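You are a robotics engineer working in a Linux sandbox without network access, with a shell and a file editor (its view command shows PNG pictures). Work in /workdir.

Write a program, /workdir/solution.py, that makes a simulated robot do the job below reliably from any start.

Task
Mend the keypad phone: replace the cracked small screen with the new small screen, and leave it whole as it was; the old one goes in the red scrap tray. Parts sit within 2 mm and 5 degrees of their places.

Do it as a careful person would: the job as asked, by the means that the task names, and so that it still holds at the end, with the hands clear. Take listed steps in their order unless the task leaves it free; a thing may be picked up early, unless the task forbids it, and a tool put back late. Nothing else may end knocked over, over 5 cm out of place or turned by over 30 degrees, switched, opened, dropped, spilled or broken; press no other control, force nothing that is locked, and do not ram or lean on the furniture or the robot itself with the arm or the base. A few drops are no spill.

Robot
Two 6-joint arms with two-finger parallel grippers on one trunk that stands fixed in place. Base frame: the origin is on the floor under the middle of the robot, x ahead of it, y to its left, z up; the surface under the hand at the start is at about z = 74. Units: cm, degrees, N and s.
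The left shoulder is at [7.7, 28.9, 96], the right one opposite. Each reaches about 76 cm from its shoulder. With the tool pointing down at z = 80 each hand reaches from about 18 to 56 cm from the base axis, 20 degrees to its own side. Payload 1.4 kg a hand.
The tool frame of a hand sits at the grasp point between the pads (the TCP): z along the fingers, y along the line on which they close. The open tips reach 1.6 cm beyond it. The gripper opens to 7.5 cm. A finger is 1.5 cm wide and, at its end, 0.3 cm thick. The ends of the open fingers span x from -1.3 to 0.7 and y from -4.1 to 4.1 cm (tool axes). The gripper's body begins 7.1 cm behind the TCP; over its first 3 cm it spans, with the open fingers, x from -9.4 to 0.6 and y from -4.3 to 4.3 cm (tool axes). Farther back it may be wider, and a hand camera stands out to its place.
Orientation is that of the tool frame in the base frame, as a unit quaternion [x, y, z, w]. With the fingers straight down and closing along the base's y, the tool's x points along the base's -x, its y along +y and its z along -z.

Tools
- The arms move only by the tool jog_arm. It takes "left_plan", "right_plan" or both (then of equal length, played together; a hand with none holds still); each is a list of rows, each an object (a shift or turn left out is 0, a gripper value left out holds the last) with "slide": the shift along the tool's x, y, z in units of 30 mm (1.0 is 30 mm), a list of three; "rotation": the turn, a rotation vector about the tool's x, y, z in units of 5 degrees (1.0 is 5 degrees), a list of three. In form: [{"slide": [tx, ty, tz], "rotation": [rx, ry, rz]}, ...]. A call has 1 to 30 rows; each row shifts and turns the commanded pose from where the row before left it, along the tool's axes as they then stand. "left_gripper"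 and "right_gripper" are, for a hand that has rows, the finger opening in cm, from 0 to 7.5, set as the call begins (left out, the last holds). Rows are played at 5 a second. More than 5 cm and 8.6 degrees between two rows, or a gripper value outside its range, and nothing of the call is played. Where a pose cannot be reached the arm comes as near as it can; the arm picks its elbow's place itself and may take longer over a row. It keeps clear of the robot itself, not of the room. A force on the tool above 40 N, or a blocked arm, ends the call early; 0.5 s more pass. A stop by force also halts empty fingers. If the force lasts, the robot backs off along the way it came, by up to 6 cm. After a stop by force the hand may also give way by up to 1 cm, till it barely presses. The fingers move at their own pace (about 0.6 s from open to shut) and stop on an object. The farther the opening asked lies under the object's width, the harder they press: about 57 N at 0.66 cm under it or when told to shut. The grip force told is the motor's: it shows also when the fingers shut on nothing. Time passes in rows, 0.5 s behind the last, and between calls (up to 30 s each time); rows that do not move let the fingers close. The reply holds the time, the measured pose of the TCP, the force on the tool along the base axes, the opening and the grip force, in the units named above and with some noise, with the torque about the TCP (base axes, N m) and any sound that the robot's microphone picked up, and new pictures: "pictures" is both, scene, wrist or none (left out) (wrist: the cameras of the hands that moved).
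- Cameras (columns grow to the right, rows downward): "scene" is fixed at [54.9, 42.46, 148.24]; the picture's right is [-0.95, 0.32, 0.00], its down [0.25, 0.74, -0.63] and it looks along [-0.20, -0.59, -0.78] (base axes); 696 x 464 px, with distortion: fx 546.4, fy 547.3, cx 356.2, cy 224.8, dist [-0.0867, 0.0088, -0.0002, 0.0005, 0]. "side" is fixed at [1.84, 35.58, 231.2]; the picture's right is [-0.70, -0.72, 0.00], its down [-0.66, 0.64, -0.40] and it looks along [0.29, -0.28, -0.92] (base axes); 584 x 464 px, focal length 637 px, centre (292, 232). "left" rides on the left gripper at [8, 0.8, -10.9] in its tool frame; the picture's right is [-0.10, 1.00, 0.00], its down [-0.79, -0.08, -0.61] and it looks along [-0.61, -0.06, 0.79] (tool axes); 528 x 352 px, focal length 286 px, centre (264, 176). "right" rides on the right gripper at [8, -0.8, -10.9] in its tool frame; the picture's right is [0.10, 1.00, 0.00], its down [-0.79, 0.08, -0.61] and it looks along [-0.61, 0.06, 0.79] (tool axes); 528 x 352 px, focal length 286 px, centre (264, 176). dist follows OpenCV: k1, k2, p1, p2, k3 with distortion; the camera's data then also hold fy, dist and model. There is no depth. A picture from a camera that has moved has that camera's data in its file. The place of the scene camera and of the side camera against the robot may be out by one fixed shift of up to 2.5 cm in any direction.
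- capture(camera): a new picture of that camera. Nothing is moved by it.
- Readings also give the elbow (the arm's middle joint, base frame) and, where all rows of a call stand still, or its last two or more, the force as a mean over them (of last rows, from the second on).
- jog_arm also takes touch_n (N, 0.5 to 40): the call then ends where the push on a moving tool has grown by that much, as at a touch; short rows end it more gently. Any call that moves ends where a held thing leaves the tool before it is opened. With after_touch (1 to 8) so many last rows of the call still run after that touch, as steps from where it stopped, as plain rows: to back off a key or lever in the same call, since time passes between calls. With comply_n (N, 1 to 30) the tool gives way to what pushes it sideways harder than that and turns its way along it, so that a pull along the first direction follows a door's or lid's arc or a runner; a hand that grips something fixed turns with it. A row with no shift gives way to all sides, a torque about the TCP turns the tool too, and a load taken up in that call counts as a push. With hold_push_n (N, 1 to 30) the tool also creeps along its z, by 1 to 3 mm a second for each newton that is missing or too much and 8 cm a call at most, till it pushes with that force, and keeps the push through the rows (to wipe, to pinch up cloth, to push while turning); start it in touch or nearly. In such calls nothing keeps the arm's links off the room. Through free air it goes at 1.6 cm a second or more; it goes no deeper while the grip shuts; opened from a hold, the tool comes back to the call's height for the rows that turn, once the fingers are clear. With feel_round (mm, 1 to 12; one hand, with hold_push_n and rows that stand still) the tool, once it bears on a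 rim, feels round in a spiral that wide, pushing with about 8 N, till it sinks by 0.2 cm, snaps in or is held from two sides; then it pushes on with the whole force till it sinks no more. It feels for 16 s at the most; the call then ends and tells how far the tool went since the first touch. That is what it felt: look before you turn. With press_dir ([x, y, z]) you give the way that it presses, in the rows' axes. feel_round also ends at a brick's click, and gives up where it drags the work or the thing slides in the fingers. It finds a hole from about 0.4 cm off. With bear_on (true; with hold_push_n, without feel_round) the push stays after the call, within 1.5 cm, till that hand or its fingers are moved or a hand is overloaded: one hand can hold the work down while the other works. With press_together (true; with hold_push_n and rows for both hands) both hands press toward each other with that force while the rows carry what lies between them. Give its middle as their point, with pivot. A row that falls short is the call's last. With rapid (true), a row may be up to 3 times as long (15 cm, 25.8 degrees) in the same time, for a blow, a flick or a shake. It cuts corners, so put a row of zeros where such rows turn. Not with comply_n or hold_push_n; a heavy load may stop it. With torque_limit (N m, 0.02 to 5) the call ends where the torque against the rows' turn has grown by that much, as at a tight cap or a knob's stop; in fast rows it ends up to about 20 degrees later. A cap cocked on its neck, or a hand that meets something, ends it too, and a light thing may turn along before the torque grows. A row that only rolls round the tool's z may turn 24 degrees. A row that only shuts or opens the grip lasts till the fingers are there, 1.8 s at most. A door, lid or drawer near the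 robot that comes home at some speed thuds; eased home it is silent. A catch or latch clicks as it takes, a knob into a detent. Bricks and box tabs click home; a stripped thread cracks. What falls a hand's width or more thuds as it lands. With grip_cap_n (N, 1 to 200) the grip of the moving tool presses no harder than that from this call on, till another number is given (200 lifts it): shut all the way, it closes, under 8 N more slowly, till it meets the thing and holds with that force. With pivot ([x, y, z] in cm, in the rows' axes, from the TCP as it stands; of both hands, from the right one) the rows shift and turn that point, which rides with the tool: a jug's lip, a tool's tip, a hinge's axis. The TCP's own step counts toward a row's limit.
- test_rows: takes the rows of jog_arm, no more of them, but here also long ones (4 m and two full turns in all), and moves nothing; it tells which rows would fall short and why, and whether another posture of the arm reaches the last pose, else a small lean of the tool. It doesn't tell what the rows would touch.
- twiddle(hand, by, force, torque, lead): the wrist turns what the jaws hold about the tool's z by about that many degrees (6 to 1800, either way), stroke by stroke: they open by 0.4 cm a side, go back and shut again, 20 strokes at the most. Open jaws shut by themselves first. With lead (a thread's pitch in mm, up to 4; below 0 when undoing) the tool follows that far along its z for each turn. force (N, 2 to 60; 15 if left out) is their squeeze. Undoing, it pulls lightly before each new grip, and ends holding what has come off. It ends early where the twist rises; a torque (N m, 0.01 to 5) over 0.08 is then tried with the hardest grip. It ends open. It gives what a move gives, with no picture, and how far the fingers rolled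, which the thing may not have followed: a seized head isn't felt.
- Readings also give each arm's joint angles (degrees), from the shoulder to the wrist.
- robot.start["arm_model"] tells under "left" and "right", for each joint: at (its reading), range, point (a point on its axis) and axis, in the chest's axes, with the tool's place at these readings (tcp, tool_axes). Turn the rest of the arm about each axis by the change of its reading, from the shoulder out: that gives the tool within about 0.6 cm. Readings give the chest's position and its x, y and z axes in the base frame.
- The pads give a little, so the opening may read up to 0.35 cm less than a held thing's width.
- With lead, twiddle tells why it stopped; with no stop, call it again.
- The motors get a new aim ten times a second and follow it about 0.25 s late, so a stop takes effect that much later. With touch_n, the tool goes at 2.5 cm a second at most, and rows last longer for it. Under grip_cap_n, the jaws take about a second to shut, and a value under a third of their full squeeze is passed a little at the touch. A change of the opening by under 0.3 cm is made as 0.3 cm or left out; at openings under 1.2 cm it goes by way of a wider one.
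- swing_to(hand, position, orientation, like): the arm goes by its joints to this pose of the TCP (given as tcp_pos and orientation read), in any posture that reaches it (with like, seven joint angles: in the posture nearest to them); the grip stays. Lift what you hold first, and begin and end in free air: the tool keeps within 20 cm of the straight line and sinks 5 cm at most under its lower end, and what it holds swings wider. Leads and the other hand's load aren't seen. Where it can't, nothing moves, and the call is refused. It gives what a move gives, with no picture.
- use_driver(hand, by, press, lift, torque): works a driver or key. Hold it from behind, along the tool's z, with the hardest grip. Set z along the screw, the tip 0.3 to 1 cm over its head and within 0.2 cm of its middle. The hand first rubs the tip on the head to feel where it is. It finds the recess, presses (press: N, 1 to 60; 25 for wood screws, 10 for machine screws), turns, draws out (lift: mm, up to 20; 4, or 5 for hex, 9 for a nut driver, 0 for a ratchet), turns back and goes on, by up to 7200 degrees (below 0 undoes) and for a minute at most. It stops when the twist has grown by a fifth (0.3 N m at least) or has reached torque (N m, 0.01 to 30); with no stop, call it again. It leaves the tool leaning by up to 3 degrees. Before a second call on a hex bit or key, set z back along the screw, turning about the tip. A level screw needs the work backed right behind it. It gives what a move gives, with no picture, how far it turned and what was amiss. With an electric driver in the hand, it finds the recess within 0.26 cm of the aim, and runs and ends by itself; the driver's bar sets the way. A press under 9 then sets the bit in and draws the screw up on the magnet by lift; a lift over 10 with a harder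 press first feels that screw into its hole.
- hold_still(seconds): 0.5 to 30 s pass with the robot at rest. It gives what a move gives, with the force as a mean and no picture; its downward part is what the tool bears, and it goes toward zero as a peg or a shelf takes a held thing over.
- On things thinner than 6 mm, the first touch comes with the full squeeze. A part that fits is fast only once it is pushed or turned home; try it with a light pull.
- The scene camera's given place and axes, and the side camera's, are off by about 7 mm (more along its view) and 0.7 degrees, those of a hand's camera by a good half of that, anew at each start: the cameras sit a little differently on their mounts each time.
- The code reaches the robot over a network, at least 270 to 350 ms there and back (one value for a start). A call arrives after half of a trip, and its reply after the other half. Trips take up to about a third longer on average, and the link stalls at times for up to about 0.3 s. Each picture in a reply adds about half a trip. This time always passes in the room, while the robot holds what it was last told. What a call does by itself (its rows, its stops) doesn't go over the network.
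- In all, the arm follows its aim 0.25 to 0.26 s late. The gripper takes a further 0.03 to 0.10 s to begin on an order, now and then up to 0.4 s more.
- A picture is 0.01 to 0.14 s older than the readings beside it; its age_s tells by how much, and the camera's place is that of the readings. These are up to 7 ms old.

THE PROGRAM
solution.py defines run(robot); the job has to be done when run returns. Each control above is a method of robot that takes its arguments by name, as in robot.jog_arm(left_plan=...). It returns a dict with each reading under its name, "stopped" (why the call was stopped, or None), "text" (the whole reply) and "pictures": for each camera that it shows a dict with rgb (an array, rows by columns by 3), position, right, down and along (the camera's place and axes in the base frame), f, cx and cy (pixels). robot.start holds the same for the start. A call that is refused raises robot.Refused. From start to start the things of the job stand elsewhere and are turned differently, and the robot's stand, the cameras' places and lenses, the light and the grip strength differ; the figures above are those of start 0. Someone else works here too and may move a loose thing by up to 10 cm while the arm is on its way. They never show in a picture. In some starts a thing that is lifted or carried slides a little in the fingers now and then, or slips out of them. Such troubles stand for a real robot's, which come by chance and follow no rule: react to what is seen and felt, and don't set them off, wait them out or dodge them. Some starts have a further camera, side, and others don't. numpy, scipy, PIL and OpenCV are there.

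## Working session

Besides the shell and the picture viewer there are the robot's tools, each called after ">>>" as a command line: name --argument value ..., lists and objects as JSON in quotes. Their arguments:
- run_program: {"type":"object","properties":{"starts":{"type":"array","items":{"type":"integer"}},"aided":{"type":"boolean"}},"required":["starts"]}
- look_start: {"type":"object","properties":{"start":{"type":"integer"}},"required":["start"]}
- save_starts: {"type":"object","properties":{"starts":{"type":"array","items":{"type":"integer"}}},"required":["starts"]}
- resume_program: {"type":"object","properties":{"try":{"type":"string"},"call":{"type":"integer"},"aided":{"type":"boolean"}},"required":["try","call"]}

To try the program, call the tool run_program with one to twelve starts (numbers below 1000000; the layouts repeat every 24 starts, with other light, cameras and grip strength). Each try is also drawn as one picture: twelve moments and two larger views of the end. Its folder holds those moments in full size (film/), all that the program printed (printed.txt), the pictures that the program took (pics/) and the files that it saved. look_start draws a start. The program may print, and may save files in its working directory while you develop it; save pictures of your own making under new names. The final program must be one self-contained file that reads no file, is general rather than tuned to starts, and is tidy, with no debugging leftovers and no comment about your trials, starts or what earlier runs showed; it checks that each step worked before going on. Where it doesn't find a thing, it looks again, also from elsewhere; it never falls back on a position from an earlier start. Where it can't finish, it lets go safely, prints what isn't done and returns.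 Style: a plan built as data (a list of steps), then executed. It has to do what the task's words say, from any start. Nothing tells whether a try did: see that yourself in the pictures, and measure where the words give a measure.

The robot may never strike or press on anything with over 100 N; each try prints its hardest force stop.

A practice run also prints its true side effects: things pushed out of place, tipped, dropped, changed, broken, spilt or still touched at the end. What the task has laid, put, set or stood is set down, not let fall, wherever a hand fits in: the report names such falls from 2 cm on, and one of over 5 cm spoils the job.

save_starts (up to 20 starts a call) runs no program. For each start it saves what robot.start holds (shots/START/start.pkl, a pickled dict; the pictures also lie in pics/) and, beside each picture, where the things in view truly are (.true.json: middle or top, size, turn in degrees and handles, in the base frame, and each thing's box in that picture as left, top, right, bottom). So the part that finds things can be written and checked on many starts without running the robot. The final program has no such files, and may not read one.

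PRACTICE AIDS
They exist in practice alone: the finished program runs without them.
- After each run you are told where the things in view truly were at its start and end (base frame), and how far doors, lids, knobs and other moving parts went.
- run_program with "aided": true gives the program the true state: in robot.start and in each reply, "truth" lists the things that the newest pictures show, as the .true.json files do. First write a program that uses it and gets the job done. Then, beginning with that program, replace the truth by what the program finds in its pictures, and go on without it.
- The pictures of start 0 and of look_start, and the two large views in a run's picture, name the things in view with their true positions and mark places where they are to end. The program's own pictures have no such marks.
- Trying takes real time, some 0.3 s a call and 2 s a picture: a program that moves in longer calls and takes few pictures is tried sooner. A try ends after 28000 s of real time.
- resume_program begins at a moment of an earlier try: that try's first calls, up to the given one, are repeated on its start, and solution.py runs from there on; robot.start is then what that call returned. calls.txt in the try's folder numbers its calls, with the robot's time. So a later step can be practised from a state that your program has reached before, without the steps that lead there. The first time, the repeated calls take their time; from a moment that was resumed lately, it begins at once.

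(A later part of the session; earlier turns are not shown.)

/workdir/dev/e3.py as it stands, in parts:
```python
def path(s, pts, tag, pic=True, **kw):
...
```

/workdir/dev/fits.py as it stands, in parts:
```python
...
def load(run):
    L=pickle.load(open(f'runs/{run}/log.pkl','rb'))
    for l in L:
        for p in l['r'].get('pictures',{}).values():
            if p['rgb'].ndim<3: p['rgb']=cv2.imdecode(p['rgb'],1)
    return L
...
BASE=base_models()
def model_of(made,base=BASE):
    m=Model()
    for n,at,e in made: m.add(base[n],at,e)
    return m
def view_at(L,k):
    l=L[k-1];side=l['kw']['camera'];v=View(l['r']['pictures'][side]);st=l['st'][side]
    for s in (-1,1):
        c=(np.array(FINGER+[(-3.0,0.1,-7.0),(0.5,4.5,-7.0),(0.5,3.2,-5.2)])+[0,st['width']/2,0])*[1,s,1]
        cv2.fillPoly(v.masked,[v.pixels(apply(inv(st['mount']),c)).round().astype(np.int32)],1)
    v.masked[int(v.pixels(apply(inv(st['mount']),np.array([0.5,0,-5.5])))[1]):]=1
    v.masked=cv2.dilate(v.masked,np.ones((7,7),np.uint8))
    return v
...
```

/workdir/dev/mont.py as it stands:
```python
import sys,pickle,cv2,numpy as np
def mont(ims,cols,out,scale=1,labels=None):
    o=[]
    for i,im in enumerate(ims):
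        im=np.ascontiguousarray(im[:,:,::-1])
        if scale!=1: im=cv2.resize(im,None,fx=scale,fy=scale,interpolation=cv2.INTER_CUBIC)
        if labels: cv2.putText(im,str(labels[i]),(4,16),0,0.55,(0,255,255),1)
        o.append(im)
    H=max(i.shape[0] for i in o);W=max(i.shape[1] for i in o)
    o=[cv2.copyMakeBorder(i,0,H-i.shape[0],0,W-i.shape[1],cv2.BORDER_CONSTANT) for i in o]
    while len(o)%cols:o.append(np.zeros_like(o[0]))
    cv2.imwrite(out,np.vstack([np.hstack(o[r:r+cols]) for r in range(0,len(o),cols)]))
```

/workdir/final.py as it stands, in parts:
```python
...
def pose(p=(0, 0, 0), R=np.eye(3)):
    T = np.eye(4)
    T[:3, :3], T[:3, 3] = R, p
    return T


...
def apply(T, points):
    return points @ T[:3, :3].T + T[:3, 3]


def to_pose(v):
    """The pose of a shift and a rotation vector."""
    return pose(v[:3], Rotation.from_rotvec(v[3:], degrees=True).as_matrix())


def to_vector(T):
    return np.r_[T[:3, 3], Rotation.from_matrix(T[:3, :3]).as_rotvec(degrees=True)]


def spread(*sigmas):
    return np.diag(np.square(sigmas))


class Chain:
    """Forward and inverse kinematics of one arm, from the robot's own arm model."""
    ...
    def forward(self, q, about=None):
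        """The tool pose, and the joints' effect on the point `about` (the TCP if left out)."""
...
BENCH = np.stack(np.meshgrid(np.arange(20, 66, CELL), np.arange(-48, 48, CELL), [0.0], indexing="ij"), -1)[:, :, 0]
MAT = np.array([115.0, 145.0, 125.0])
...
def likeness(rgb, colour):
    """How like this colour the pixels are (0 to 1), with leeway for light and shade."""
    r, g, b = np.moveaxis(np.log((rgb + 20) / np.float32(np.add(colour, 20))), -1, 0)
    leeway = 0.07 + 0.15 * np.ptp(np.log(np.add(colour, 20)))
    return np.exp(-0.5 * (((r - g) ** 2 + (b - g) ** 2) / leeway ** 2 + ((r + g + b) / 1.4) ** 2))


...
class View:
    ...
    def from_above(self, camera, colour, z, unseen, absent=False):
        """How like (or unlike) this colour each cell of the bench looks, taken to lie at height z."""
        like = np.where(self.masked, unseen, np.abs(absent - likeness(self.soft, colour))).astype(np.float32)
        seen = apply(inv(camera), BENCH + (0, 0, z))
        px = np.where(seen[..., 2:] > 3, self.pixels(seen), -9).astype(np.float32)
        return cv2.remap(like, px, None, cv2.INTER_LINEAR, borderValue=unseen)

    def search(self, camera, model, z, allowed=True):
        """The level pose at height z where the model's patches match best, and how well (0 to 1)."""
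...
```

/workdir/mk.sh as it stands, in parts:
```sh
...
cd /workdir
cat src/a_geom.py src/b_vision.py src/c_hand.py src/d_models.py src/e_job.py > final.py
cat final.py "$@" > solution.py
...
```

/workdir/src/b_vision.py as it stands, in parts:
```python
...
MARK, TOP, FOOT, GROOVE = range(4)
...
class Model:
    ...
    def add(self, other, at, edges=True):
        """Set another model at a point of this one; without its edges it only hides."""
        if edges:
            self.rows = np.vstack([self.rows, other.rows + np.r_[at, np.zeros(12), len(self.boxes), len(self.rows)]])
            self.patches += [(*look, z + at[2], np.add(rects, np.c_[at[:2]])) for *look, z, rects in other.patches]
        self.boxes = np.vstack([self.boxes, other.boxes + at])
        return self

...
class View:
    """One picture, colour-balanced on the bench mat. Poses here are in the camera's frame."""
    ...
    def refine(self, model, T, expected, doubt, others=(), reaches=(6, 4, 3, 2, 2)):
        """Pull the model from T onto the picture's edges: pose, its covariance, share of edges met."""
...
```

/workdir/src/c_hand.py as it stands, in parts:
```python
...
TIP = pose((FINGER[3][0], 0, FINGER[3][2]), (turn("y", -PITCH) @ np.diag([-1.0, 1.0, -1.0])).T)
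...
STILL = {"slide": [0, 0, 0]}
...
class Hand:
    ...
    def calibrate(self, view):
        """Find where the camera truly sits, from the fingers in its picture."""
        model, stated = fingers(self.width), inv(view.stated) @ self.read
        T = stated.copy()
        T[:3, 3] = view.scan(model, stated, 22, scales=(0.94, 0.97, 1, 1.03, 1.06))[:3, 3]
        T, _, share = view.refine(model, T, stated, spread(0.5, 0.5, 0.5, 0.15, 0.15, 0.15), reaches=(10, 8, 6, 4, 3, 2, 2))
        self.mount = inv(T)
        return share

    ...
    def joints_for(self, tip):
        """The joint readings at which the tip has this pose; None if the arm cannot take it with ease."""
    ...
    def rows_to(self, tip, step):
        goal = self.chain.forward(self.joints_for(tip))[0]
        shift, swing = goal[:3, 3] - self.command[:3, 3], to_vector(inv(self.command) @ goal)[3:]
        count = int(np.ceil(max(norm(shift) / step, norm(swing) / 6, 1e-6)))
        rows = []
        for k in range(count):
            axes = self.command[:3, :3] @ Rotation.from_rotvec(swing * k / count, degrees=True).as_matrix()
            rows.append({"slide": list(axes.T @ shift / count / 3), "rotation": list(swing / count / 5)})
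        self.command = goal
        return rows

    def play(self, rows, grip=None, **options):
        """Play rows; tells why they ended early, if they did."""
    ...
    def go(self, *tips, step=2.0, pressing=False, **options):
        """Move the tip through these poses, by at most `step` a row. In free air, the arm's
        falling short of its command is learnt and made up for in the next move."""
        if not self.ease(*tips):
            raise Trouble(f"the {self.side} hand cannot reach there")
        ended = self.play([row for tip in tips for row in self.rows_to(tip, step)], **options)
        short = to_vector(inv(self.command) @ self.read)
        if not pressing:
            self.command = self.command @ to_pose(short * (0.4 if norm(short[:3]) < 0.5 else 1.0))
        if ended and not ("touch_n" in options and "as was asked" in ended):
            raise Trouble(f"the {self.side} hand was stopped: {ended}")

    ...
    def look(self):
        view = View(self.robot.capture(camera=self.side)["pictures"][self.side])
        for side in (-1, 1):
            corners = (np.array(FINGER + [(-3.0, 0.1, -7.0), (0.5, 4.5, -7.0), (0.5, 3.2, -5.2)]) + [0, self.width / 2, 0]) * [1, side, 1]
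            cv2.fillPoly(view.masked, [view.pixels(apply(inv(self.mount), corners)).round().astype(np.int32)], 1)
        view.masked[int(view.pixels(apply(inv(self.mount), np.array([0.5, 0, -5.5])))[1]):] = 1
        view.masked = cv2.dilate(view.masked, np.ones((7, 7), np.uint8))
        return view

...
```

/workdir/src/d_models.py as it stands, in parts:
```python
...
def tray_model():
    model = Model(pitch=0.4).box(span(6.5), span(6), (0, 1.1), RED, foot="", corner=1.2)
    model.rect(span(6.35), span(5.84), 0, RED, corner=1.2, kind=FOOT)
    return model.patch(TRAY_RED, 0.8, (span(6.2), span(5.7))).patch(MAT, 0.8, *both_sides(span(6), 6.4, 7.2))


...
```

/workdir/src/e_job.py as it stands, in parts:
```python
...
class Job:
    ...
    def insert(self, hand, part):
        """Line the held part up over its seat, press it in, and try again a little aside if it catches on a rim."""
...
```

```bash
cd /workdir; python dev/fits.py 016_start7:45+47+63+75+77+85 0,220,100,430 2; python - <<'EOF'
import pickle,numpy as np
np.set_printoptions(precision=2,suppress=True,linewidth=200)
L=pickle.load(open('/workdir/runs/016_start7/log.pkl','rb'))
for k in 45,47,62,63,74,75,76,77,84,85:
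    l=L[k-1];r=l['r']
    print(k,l['call'],r.get('left_tcp_pos'),r.get('left_joint angles'),r.get('clock'),[ (np.round(p['position'],2),p.get('age_s')) for p in r.get('pictures',{}).values()], len(l['kw'].get('left_plan',[])))
EOF
```

```text
45 capture None None None [(array([39.62,  5.9 , 89.42]), 0.048)] 0
47 capture None None None [(array([39.57,  5.82, 87.34]), 0.031)] 0
62 jog_arm [53.36, 4.77, 81.12] [29.8, 68.4, 0.0, 36.0, 61.5, 101.6, 23.0] 105.0 [] 12
63 capture None None None [(array([42.62,  5.65, 89.32]), 0.04)] 0
74 jog_arm [53.62, 4.64, 81.54] [29.8, 66.5, 0.0, 38.8, 59.2, 101.5, 23.2] 123.1 [] 12
75 capture None None None [(array([42.72,  5.65, 89.44]), 0.044)] 0
76 jog_arm [53.11, 5.3, 78.53] [29.5, 65.7, 0.0, 47.3, 52.3, 101.8, 23.3] 125.8 [] 6
77 capture None None None [(array([42.14,  6.25, 86.45]), 0.028)] 0
84 jog_arm [53.56, 4.4, 81.07] [30.0, 69.5, 0.0, 34.1, 62.1, 101.6, 23.1] 138.3 [] 12
85 capture None None None [(array([42.84,  5.41, 89.41]), 0.024)] 0
```

View /workdir/pics/a.png

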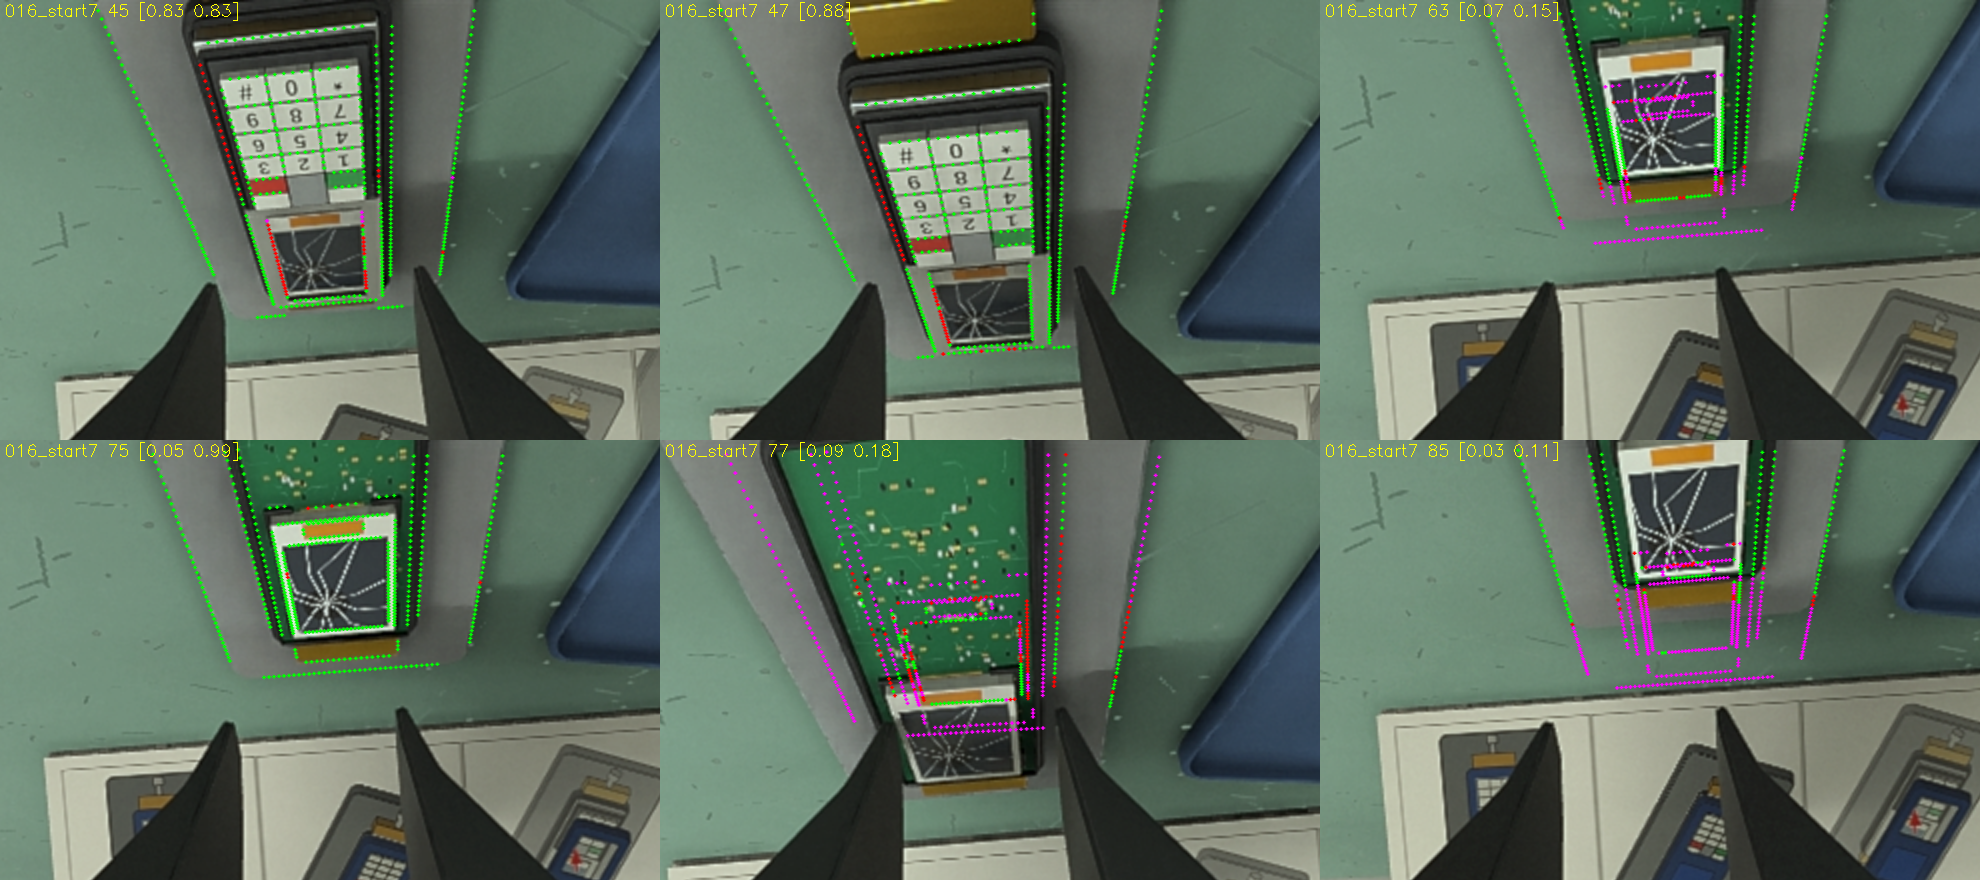

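```bash
cd /workdir; cat > dev/still.py <<'EOF'
import sys
sys.path.insert(0,'dev')
from fits import *
np.set_printoptions(precision=2,suppress=True,linewidth=200)
for run in sys.argv[1:]:
    L=pickle.load(open(f'runs/{run}/log.pkl','rb'))
    read={};nom={};q={}
    for k,l in enumerate(L,1):
        r=l['r']
        for s in 'left','right':
            if s+'_tcp_pos' in r: read[s]=pose(r[s+'_tcp_pos'],Rotation.from_quat(r[s+'_orientation']).as_matrix()); q[s]=r[s+'_joint angles']
        if l['call']=='capture':
            s=l['kw']['camera'];p=r['pictures'][s]
            C=pose(p['position'],Rotation.from_matrix(np.transpose([p['right'],p['down'],p['along']])).as_matrix())
            nom.setdefault(s,[]).append((k,to_vector(inv(read[s])@C),q[s],read[s],C))
    for s in nom:
        M=to_pose(np.median([n[1] for n in nom[s]],0))
        for k,v,qq,R,C in nom[s]:
            d=to_vector(inv(R@TIP)@C@inv(M)@TIP)
            if norm(d[:3])>.12: print(run,k,s,d,qq)
EOF
python dev/still.py 016_start7 016_start9 016_start23 016_start10| head -50
```

```text
016_start7 63 left [ 0.25 -0.19  0.32 -0.4  -0.77 -0.13] [29.8, 68.4, 0.0, 36.0, 61.5, 101.6, 23.0]
016_start7 75 left [ 0.26 -0.13  0.25 -0.37 -0.71 -0.02] [29.8, 66.5, 0.0, 38.8, 59.2, 101.5, 23.2]
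016_start7 85 left [ 0.31 -0.09  0.55 -0.4  -0.8   0.  ] [30.0, 69.5, 0.0, 34.1, 62.1, 101.6, 23.1]
016_start7 87 left [-0.31 -0.06 -0.08 -0.01  0.73 -0.06] [29.8, 34.8, 0.0, 83.0, 41.2, 91.7, -2.4]
016_start7 89 left [ 0.19 -0.02  0.02  0.01 -0.49  0.01] [31.5, 58.2, 0.0, 40.7, 64.5, 91.3, -2.7]
016_start7 91 left [ 0.15 -0.01  0.15 -0.02 -0.35  0.04] [29.7, 21.9, 0.0, 89.5, 51.0, 90.9, -2.9]
016_start7 97 left [ 0.24 -0.07  0.09 -0.24 -0.58  0.09] [29.8, 67.0, 0.0, 37.8, 59.8, 101.7, 23.1]
016_start7 107 left [ 0.28 -0.17  0.97 -0.86 -1.44  0.33] [30.1, 70.6, 0.0, 31.5, 63.9, 101.9, 22.9]
016_start7 109 left [-0.32 -0.01 -0.07 -0.02  0.76  0.02] [29.6, 34.8, 0.0, 83.3, 40.4, 90.8, -3.7]
```

```bash
cd /workdir; python dev/still.py 016_start12 016_start13 016_start11 016_start8| head -20; cat > dev/moved.py <<'EOF'
import sys,pickle
for run in sys.argv[2:]:
    L=pickle.load(open(f'runs/{run}/log.pkl','rb'))
    last={}
    for k,l in enumerate(L,1):
        for t in l['r'].get('truth',[]):
            if 'centre' in t and any(t['name'].startswith(w) for w in sys.argv[1].split(',')):
                v=(t['centre'],t['yaw']+90,t['tilt'])
                if last.get(t['name'],(None,0))[0]!=v: print(run,k,t['name'],v,'(last seen %s)'%last.get(t['name'],(0,0))[1])
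                last[t['name']]=v,k
EOF
python dev/moved.py red 016_start12 016_start13 016_start23; sed -n 76,86p runs/016_start13/trace.txt | cut -c1-200
```

```text
016_start13 108 left [-0.02  0.09 -0.12  0.09 -0.04  0.04] [16.6, 41.7, 0.0, 88.5, 31.1, 106.1, 38.2]
016_start13 64 right [-0.05 -0.06 -0.12  0.27  0.05 -0.16] [29.7, 54.2, 0.0, 66.6, 35.6, 102.7, 24.5]
016_start12 1 red scrap tray ([45.8, -1.9, 74.5], -30.0, 0) (last seen 0)
016_start12 119 red scrap tray ([46.0, -2.2, 74.5], -30.0, 0) (last seen 118)
016_start13 1 red scrap tray ([49.8, -26.9, 74.5], -19.0, 0) (last seen 0)
016_start13 101 red scrap tray ([49.8, -26.3, 74.5], -19.0, 0) (last seen 100)
016_start23 1 red scrap tray ([48.9, -16.8, 74.5], -28.0, 0) (last seen 0)
016_start23 107 red scrap tray ([48.9, -16.6, 74.5], -28.0, 0) (last seen 106)
#96 see scrap tray 1.00  at [ 50.71 -25.22  73.99   0.02   0.02 -15.68] true [49.8, -26.9, 74.5] -19.0 0
#96 == set_down right cracked screen 
#98 held cracked screen 1.00  [-0.05  0.    0.13  0.01 -0.04  0.32] w 3.1 true [49.7, -26.7, 76.4] 3.0 1
#99    TEXT ['stopped in row 11 (right hand): the force on the tool changed by as much as was asked; the'] [-0.5, 0.6, 2.8]
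#100 held cracked screen 1.00  [-0.05  0.    0.13 -0.    0.08  0.33] w 3.1 true [49.7, -26.7, 74.7] 3.0 1
#103 see cracked screen 0.99 tip [ 0.11 -0.49  3.2  -0.11  0.33 -0.07] at [ 50.55 -24.81  74.4   -0.    -0.01   5.51] true [49.7, -26.3, 74.6] 3.0 0
#106 free [36.  0.]
#106 == pick left new screen 
#108 see new screen 1.00 tip [ 0.02 -0.25  3.42 -0.31  0.18 -0.81] at [52.14 18.69 74.51  0.01 -0.   25.43] true [51.3, 19.2, 75.3] 25.0 0
#110 see new screen 1.00 tip [0.11 0.03 1.41 0.   0.07 0.2 ] at [52.14 18.69 74.51  0.01 -0.   25.43] true [51.3, 19.2, 75.3] 25.0 0
#112 see new screen 1.00 tip [ 0.12 -0.01  0.02 -0.12  0.16  0.17] at [52.14 18.68 74.51  0.01 -0.01 25.44] true [51.3, 19.2, 75.3] 25.0 0
```

```bash
cd /workdir; python dev/moved.py steel,keypad 016_start11 | tail -8; cat dev/film.py; python dev/film.py 016_start11 140,144,146,148,150,152 0,352,0,528 1
```

```text
016_start11 56 steel carrier ([44.9, -32.0, 74.4], -3.0, 0) (last seen 55)
016_start11 56 keypad ([42.3, -31.9, 74.9], -3.0, 0) (last seen 55)
016_start11 138 steel carrier ([45.0, -32.0, 74.4], -3.0, 0) (last seen 137)
016_start11 138 keypad ([42.3, -31.8, 74.9], -3.0, 0) (last seen 137)
016_start11 139 steel carrier ([44.9, -32.0, 75.5], -3.0, 0) (last seen 138)
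016_start11 139 keypad ([42.3, -31.8, 76.0], -3.0, 0) (last seen 138)
016_start11 141 steel carrier ([46.9, -25.5, 75.4], 2.0, 14) (last seen 140)
016_start11 141 keypad ([44.3, -25.4, 75.8], 2.0, 13) (last seen 140)
import sys;sys.path.insert(0,'dev')
from fits import *
run=sys.argv[1];L=load(run)
ks=[int(k) for k in sys.argv[2].split(',')] if len(sys.argv)>2 and sys.argv[2]!='all' else [i+1 for i,l in enumerate(L) if l['r'].get('pictures')]
y0,y1,x0,x1=map(int,sys.argv[3].split(',')) if len(sys.argv)>3 else (0,260,100,420)
sc=float(sys.argv[4]) if len(sys.argv)>4 else 1.3
ims=[[p for c,p in L[k-1]['r']['pictures'].items() if c in('left','right')][0]['rgb'][y0:y1,x0:x1] for k in ks]
mont(ims,max(1,int(2000/((x1-x0)*sc))),'pics/a.png',sc,ks)
```

View /workdir/pics/a.png

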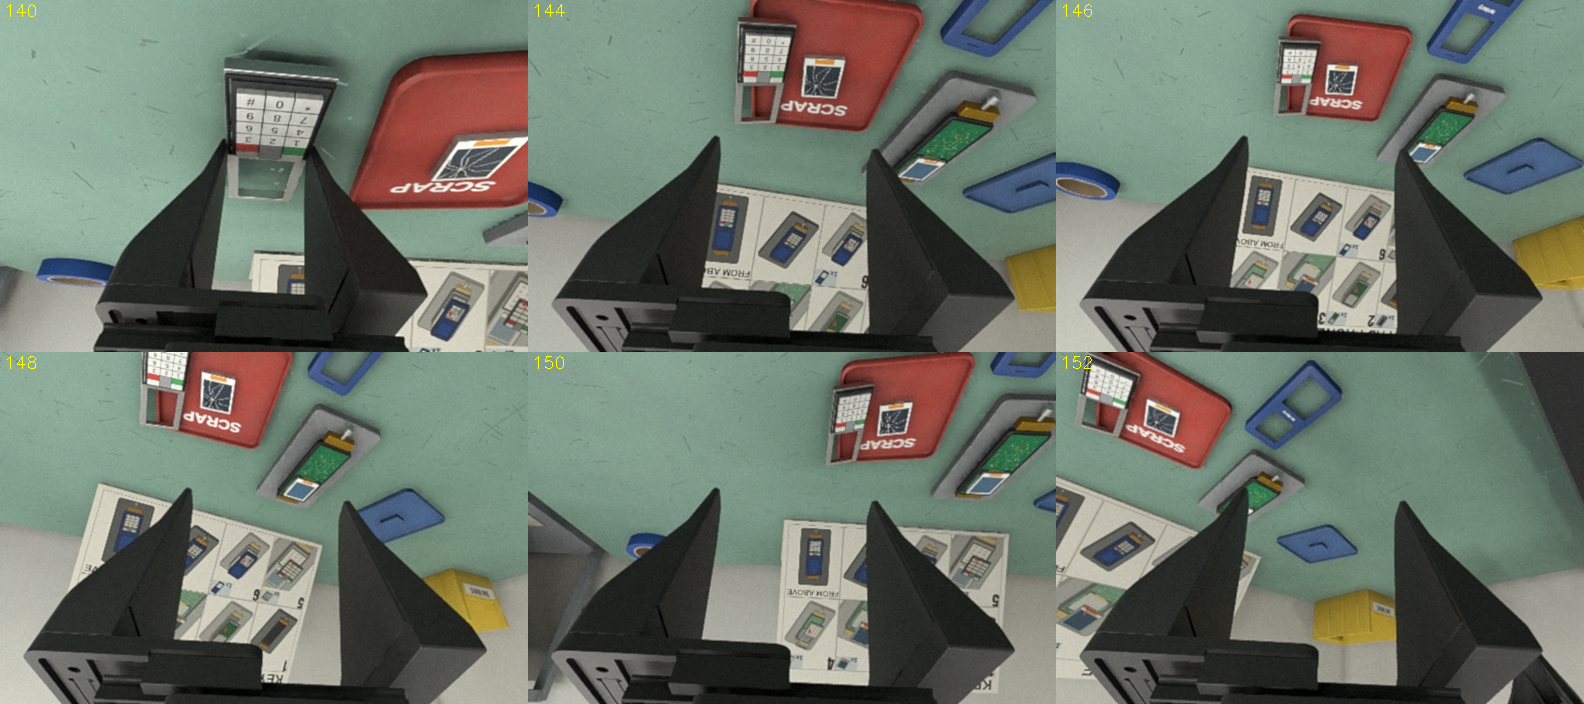

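```bash
cd /workdir; cat > dev/srch.py <<'EOF'
import sys,time
sys.path.insert(0,'dev')
from fits import *
np.set_printoptions(precision=2,suppress=True,linewidth=200)
run,name=sys.argv[1],sys.argv[3]
L=load(run); st=pickle.load(open('shots/0/start.pkl','rb'))
def cam(L,k):
    l=L[k-1];s=l['kw']['camera'];z=l['st'][s];ch=Chain(st,s)
    return pose(z['errors'][6:])@ch.forward(z['q']+z['errors'][:6])[0]@z['mount']
m=BASE[name]
for k in map(int,sys.argv[2].split(',')):
    v=view_at(L,k);C=cam(L,k)
    for lev in 0,1.2,2.5,3.5:
        t=time.time();P,s=v.search(C,m,74+lev)
        per=[]
        for colour,absent,h,rects in m.patches:
            like=v.from_above(C,colour,74+lev+h,.1,absent)
            x,y,_=np.moveaxis(apply(inv(P),BENCH+(0,0,74+lev)),-1,0)
            per.append(like[np.any([(x0<=x)&(x<=x1)&(y0<=y)&(y<=y1) for (x0,x1),(y0,y1) in rects],0)].mean())
        print(k,lev,to_vector(P)[[0,1,5]],'%.2f'%s,np.array(per),'%.2fs'%(time.time()-t))
EOF
python dev/srch.py 016_start11 144,146,150 carrier
```

```text
144 0 [59.75 -3.75 60.  ] 0.13 [0.25 0.18 0.09 0.09 0.1 ] 0.58s
144 1.2 [56.  -5.5 84. ] 0.13 [0.39 0.17 0.1  0.06 0.1 ] 0.55s
144 2.5 [47.   -6.75 -6.  ] 0.13 [0.33 0.18 0.16 0.36 0.  ] 0.55s
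144 3.5 [ 65.5 -27.   84. ] 0.14 [0.55 0.1  0.1  0.09  nan] 0.55s
146 0 [53.25 -3.5  78.  ] 0.16 [0.33 0.22 0.21 0.22 0.03] 0.56s
146 1.2 [52.  -4.5 78. ] 0.16 [0.33 0.21 0.2  0.22 0.04] 0.55s
146 2.5 [50.5  -5.75 78.  ] 0.16 [0.32 0.2  0.2  0.21 0.04] 0.56s
146 3.5 [49.25 -6.75 78.  ] 0.16 [0.31 0.21 0.19 0.22 0.04] 0.57s
150 0 [51.25 -4.5  -6.  ] 0.13 [0.49 0.24 0.12 0.31 0.  ] 0.55s
150 1.2 [ 45.5  -3.5 -90. ] 0.13 [0.46 0.08 0.09 0.19 0.07] 0.52s
150 2.5 [ 44.5   -4.75 -90.  ] 0.14 [0.47 0.08 0.09 0.19 0.07] 0.52s
150 3.5 [ 43.75  -6.   -90.  ] 0.14 [0.51 0.08 0.09 0.2  0.07] 0.53s/workdir/dev/srch.py:19: RuntimeWarning: Mean of empty slice.
  per.append(like[np.any([(x0<=x)&(x<=x1)&(y0<=y)&(y<=y1) for (x0,x1),(y0,y1) in rects],0)].mean())
numpy/_core/_methods.py:144: RuntimeWarning: invalid value encountered in divide
  ret = ret.dtype.type(ret / rcount)
```

```bash
cd /workdir; cat > dev/like.py <<'EOF'
import sys
sys.path.insert(0,'dev')
from fits import *
name=sys.argv[2]; ims=[]
for item in sys.argv[1].split(','):
    run,k,y0,x0=item.split(':');k,y0,x0=int(k),int(y0),int(x0)
    v=view_at(load(run),k);c=np.s_[y0:y0+130,x0:x0+110]
    ims.append(np.clip(v.rgb,0,255).astype(np.uint8)[c])
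    for colour,*_ in BASE[name].patches: ims.append(np.repeat((255*likeness(v.soft,colour)).astype(np.uint8)[c][...,None],3,2))
mont(ims,len(BASE[name].patches)+1,'pics/a.png',3,['']*len(ims))
EOF
python dev/like.py 016_start11:144:0:185,016_start11:146:10:190,016_start11:133:0:210 carrier
```

```text
(no output)
```

View /workdir/pics/a.png

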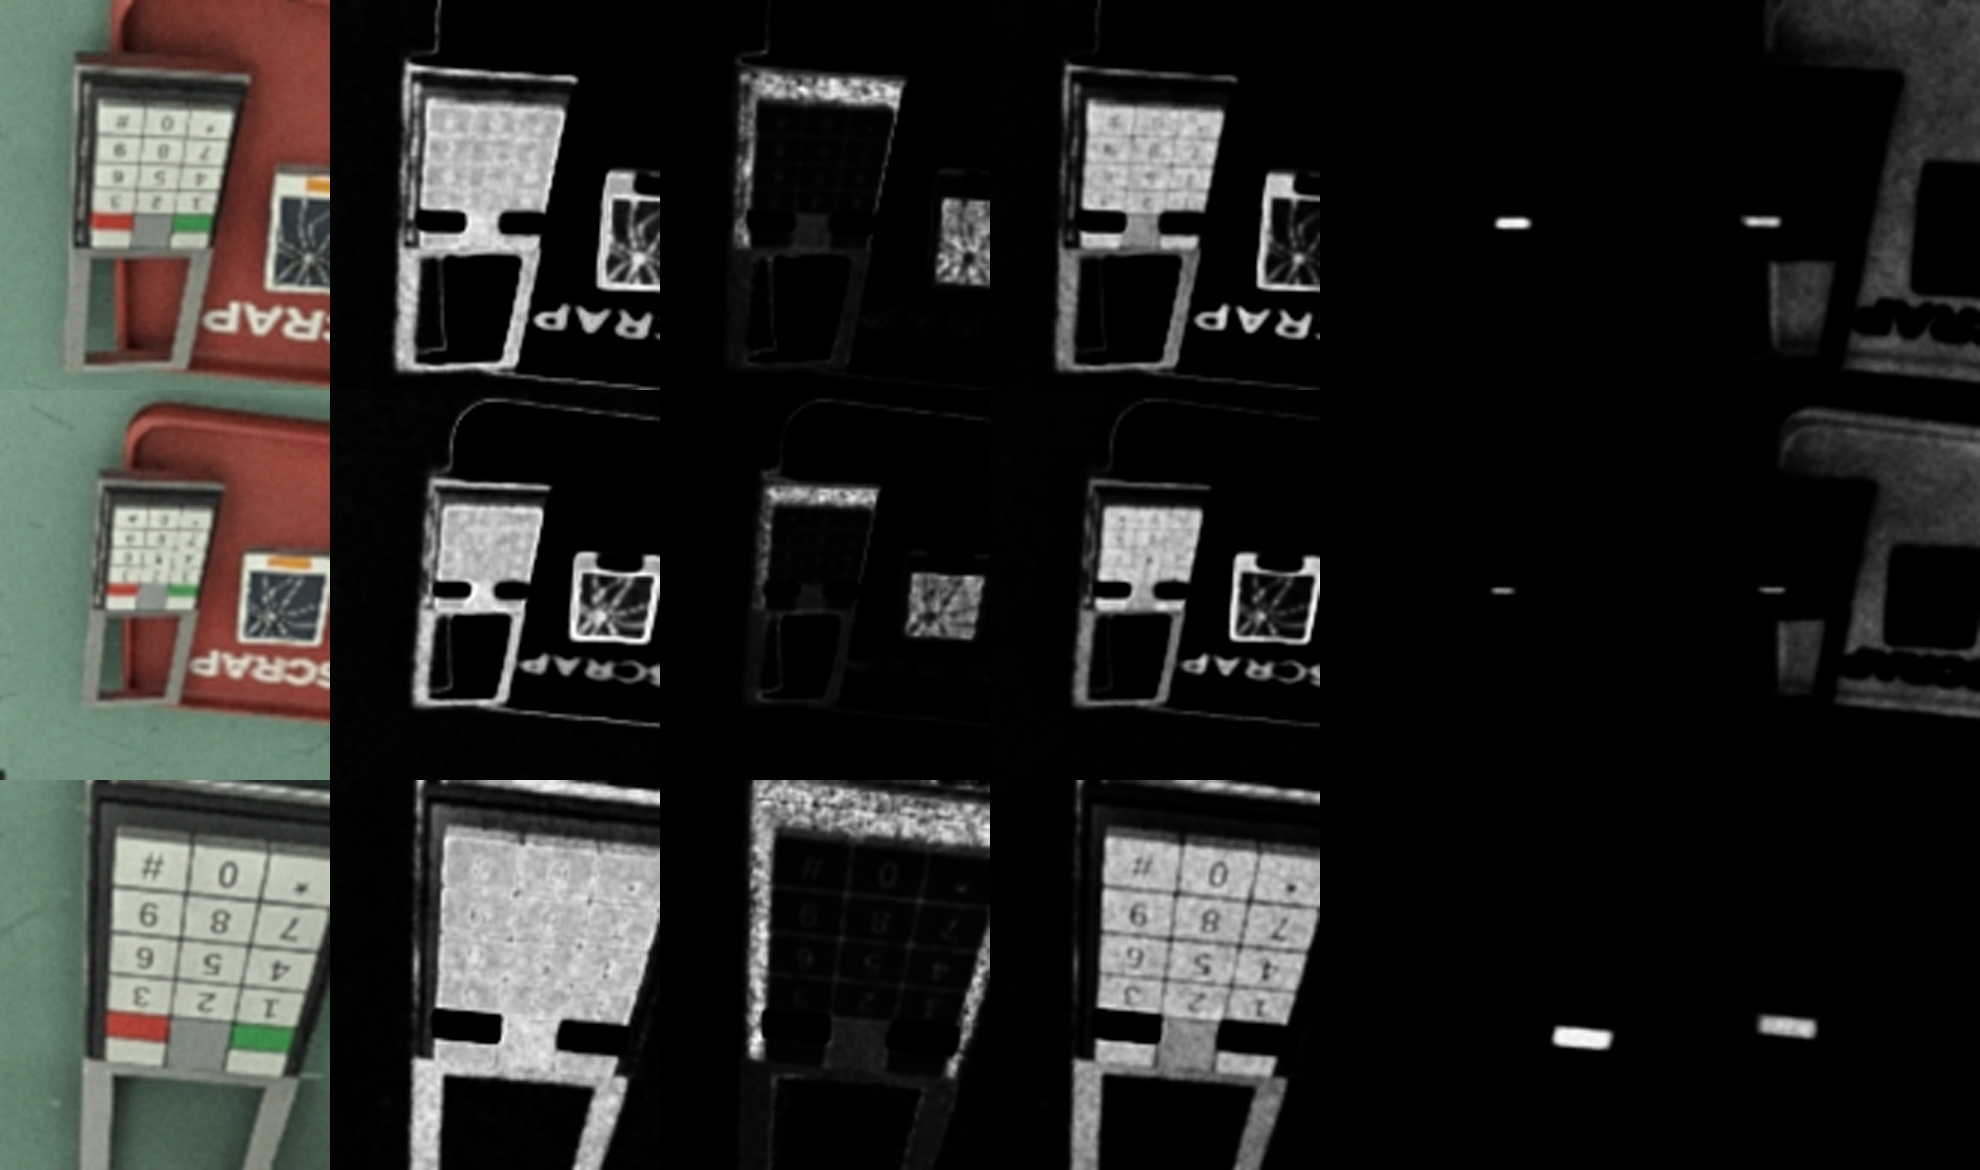

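```bash
cd /workdir; python dev/srch.py 016_start11 133 carrier 2>/dev/null; python - <<'EOF'
import sys
sys.path.insert(0,'/workdir/dev')
from fits import *
for p in BASE['carrier'].patches: print(p)
EOF
```

```text
133 0 [ 57.5   -3.25 -84.  ] 0.14 [0.51 0.1  0.1  0.09 0.1 ] 0.57s
133 1.2 [ 54.75  -6.   -84.  ] 0.13 [0.45 0.1  0.1  0.1  0.1 ] 0.54s
133 2.5 [ 65.5 -11.5  84. ] 0.14 [0.59 0.1  0.1  0.1   nan] 0.55s
133 3.5 [64.25 -5.   30.  ] 0.15 [0.43 0.09 0.2  0.09 0.1 ] 0.53s
((150, 150, 145), False, 0.57, (((0.2, 5.1), (1.5, 2.0)), ((0.2, 5.1), (-2.0, -1.5))))
((42, 42, 44), False, 0.7, (((-5, -0.3), (1.7, 2.0)), ((-5, -0.3), (-2.0, -1.7))))
((215, 215, 210), False, 1.1400000000000001, array([[[-4.6,  0.9],
        [-4.1,  1.5]]]))
((65, 150, 85), False, 1.1400000000000001, array([[[-1.665,  1.47 ],
        [-2.07 ,  1.56 ]]]))
((185, 55, 50), False, 1.1400000000000001, array([[[-1.665,  1.47 ],
        [-4.16 , -0.53 ]]]))
```

```bash
cd /workdir; sed 's/if norm(d\[:3\])>.12: print(run,k,s,d,qq)/ALL.append(norm(d[:3]))/; s/^for run in/ALL=[]\nfor run in/' dev/still.py > /tmp/s2.py; echo 'print(len(ALL),np.percentile(ALL,[50,75,90,95,98,99,100]).round(3).tolist())' >> /tmp/s2.py; python /tmp/s2.py 016_start8 016_start10 016_start12 016_start13 016_start23;  python /tmp/s2.py 015_start2 015_start3 015_start4 015_start5 015_start6
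cat > dev/bare.py <<'EOF'
import sys
sys.path.insert(0,'dev')
from fits import *
st=pickle.load(open('shots/0/start.pkl','rb'))
def cam(L,k):
    l=L[k-1];s=l['kw']['camera'];z=l['st'][s];ch=Chain(st,s)
    return pose(z['errors'][6:])@ch.forward(z['q']+z['errors'][:6])[0]@z['mount']
ims=[]
for item in sys.argv[1].split(','):
    run,k=item.split(':');k=int(k);L=load(run);v=view_at(L,k)
    like=v.from_above(cam(L,k),MAT,74,np.nan)
    im=np.where(np.isnan(like)[...,None],(80,0,0),np.where((like>.25)[...,None],255,0)).astype(np.uint8)
    im[::40]=(0,0,255); im[:,32::40]=(0,0,255)
    ims.append(im[::-1,::-1].copy()); ims.append(np.clip(v.rgb,0,255).astype(np.uint8)[::2,::2].copy())
H=max(i.shape[0] for i in ims);W=max(i.shape[1] for i in ims)
mont([np.pad(i,((0,H-i.shape[0]),(0,W-i.shape[1]),(0,0))) for i in ims],2,'pics/a.png',2,['']*len(ims))
EOF
grep -n "free" runs/016_start11/trace.txt | head -3
```

```text
453 [0.032, 0.047, 0.063, 0.08, 0.096, 0.104, 0.155]
498 [0.031, 0.045, 0.069, 0.091, 0.118, 0.138, 0.187]
24:#24 free [35.75 -9.  ]
37:#42 free [ 46.  -30.5]
62:#80 free [36.25 -0.5 ]
```

```bash
cd /workdir; python dev/bare.py 016_start11:24,016_start11:42
```

```text
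(no output)
```

View /workdir/pics/a.png

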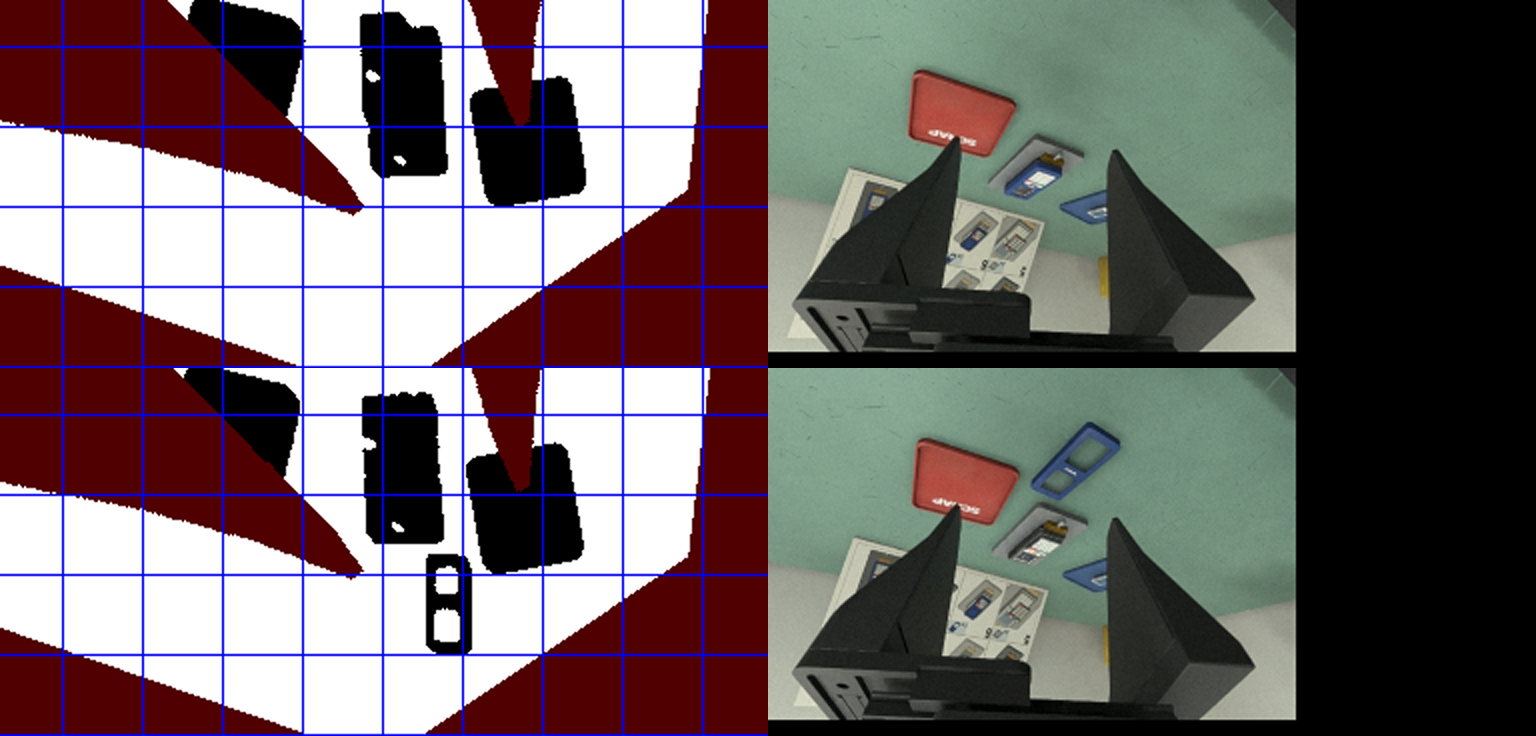

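```bash
cd /workdir; python - <<'EOF'
def sub(path, a, b):
    s=open(path).read()
    assert s.count(a)==1, (path, a, s.count(a))
    open(path,'w').write(s.replace(a,b))
sub('src/b_vision.py','np.add(rects, np.c_[at[:2]])','np.add(rects, np.reshape(at[:2], (2, 1)))')
sub('src/d_models.py','''corner=1.2, kind=FOOT)
''','''corner=1.2, kind=FOOT)
    model.outward[:, 2] = -0.15  # the walls flare
''')
sub('src/c_hand.py','''        goal = self.chain.forward(self.joints_for(tip))[0]
        shift, swing = goal[:3, 3] - self.command[:3, 3], to_vector(inv(self.command) @ goal)[3:]
        count = int(np.ceil(max(norm(shift) / step, norm(swing) / 6, 1e-6)))
        rows = []
        for k in range(count):
            axes = self.command[:3, :3] @ Rotation.from_rotvec(swing * k / count, degrees=True).as_matrix()
            rows.append({"slide": list(axes.T @ shift / count / 3), "rotation": list(swing / count / 5)})
''','''        """Rows from the commanded pose to this one. They start and end gently, or the soft arm would swing."""
        goal = self.chain.forward(self.joints_for(tip))[0]
        shift, swing = goal[:3, 3] - self.command[:3, 3], to_vector(inv(self.command) @ goal)[3:]
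        count = int(np.ceil(max(norm(shift) / step, norm(swing) / 5, 1e-6)))
        marks, rows = (1 - np.cos(np.linspace(0, np.pi, count + 1))) / 2, []
        for done, share in zip(marks, np.diff(marks)):
            axes = self.command[:3, :3] @ Rotation.from_rotvec(swing * done, degrees=True).as_matrix()
            rows.append({"slide": list(axes.T @ shift * share / 3), "rotation": list(swing * share / 5)})
''')
sub('src/c_hand.py','''        view = View(self.robot.capture(camera=self.side)["pictures"][self.side])
''','''        """A picture taken with the arm at rest, and with the gripper masked out."""
        for _ in range(4):
            view = View(self.robot.capture(camera=self.side)["pictures"][self.side])
            if norm((view.stated @ self.stated_tool - self.read)[:3, 3]) < 0.15:
                break
            self.play([STILL] * 3)
''')
sub('src/c_hand.py','self.mount = inv(T)\n','self.mount, self.stated_tool = inv(T), stated\n')
sub('src/c_hand.py','by at most `step` a row','by about `step` a row')
EOF
cat > /tmp/t.py <<'EOF'
import sys
sys.path.insert(0,'dev')
from fits import *
np.set_printoptions(precision=2,suppress=True,linewidth=200)
for run,k in ('016_start13',72),('016_start12',90),('016_start12',102):
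    L=load(run);v=view_at(L,k)
    for f in L[k-1]['fits']:
        if f['made'][0][0]=='scrap tray':
            o=[(model_of(a),T) for a,T in f['others']]
            T,_,s=v.refine(BASE['scrap tray'],f['T'],f['T'],spread(1,1,.3,.5,.5,3),o)
            print(run,k,round(f['share'],2),round(s,2),to_vector(inv(f['T'])@T))
EOF
python /tmp/t.py; python dev/srch.py 016_start11 144,146,150 carrier 2>/dev/null;  python dev/fits.py 016_start13:72,016_start12:90+102 0,220,50,480 2
```

```text
016_start13 72 0.34 1.0 [ 0.03  0.07 -0.06 -0.05 -0.3  -0.17]
016_start13 72 0.46 1.0 [ 0.02  0.03 -0.03  0.01 -0.25 -0.18]
016_start12 90 0.17 0.29 [ 0.19  0.05 -0.19  0.18  0.01  0.2 ]
016_start12 90 0.31 0.38 [ 0.   -0.   -0.    0.19 -0.04  0.06]
016_start12 102 0.7 1.0 [ 0.01  0.02 -0.03  0.14 -0.21 -0.04]
016_start12 102 0.7 1.0 [ 0.01  0.02 -0.03  0.14 -0.2  -0.04]
144 0 [ 49.25 -23.75   6.  ] 0.36 [0.53 0.18 0.67 0.3  0.3 ] 0.52s
144 1.2 [ 48.25 -23.75   6.  ] 0.30 [0.39 0.16 0.66 0.19 0.31] 0.49s
144 2.5 [ 47.   -23.75   6.  ] 0.27 [0.29 0.14 0.64 0.23 0.24] 0.49s
144 3.5 [ 46.   -23.75  12.  ] 0.22 [0.16 0.06 0.57 0.35 0.29] 0.50s
146 0 [ 49.25 -23.5    6.  ] 0.21 [0.63 0.11 0.7  0.13 0.07] 0.50s
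146 1.2 [ 48.25 -23.5    6.  ] 0.21 [0.49 0.1  0.69 0.11 0.11] 0.50s
146 2.5 [ 47.  -23.5   6. ] 0.18 [0.32 0.11 0.67 0.11 0.08] 0.49s
146 3.5 [53.  -6.5 84. ] 0.17 [0.35 0.12 0.34 0.09 0.1 ] 0.49s
150 0 [ 46.25  -2.75 -90.  ] 0.19 [0.51 0.07 0.12 0.59 0.09] 0.50s
150 1.2 [ 45.5  -4.  -90. ] 0.20 [0.51 0.07 0.12 0.68 0.08] 0.50s
150 2.5 [ 44.25  -5.5  -90.  ] 0.20 [0.54 0.07 0.12 0.61 0.09] 0.50s
150 3.5 [ 43.5   -6.75 -90.  ] 0.20 [0.52 0.07 0.12 0.68 0.09] 0.50s
```

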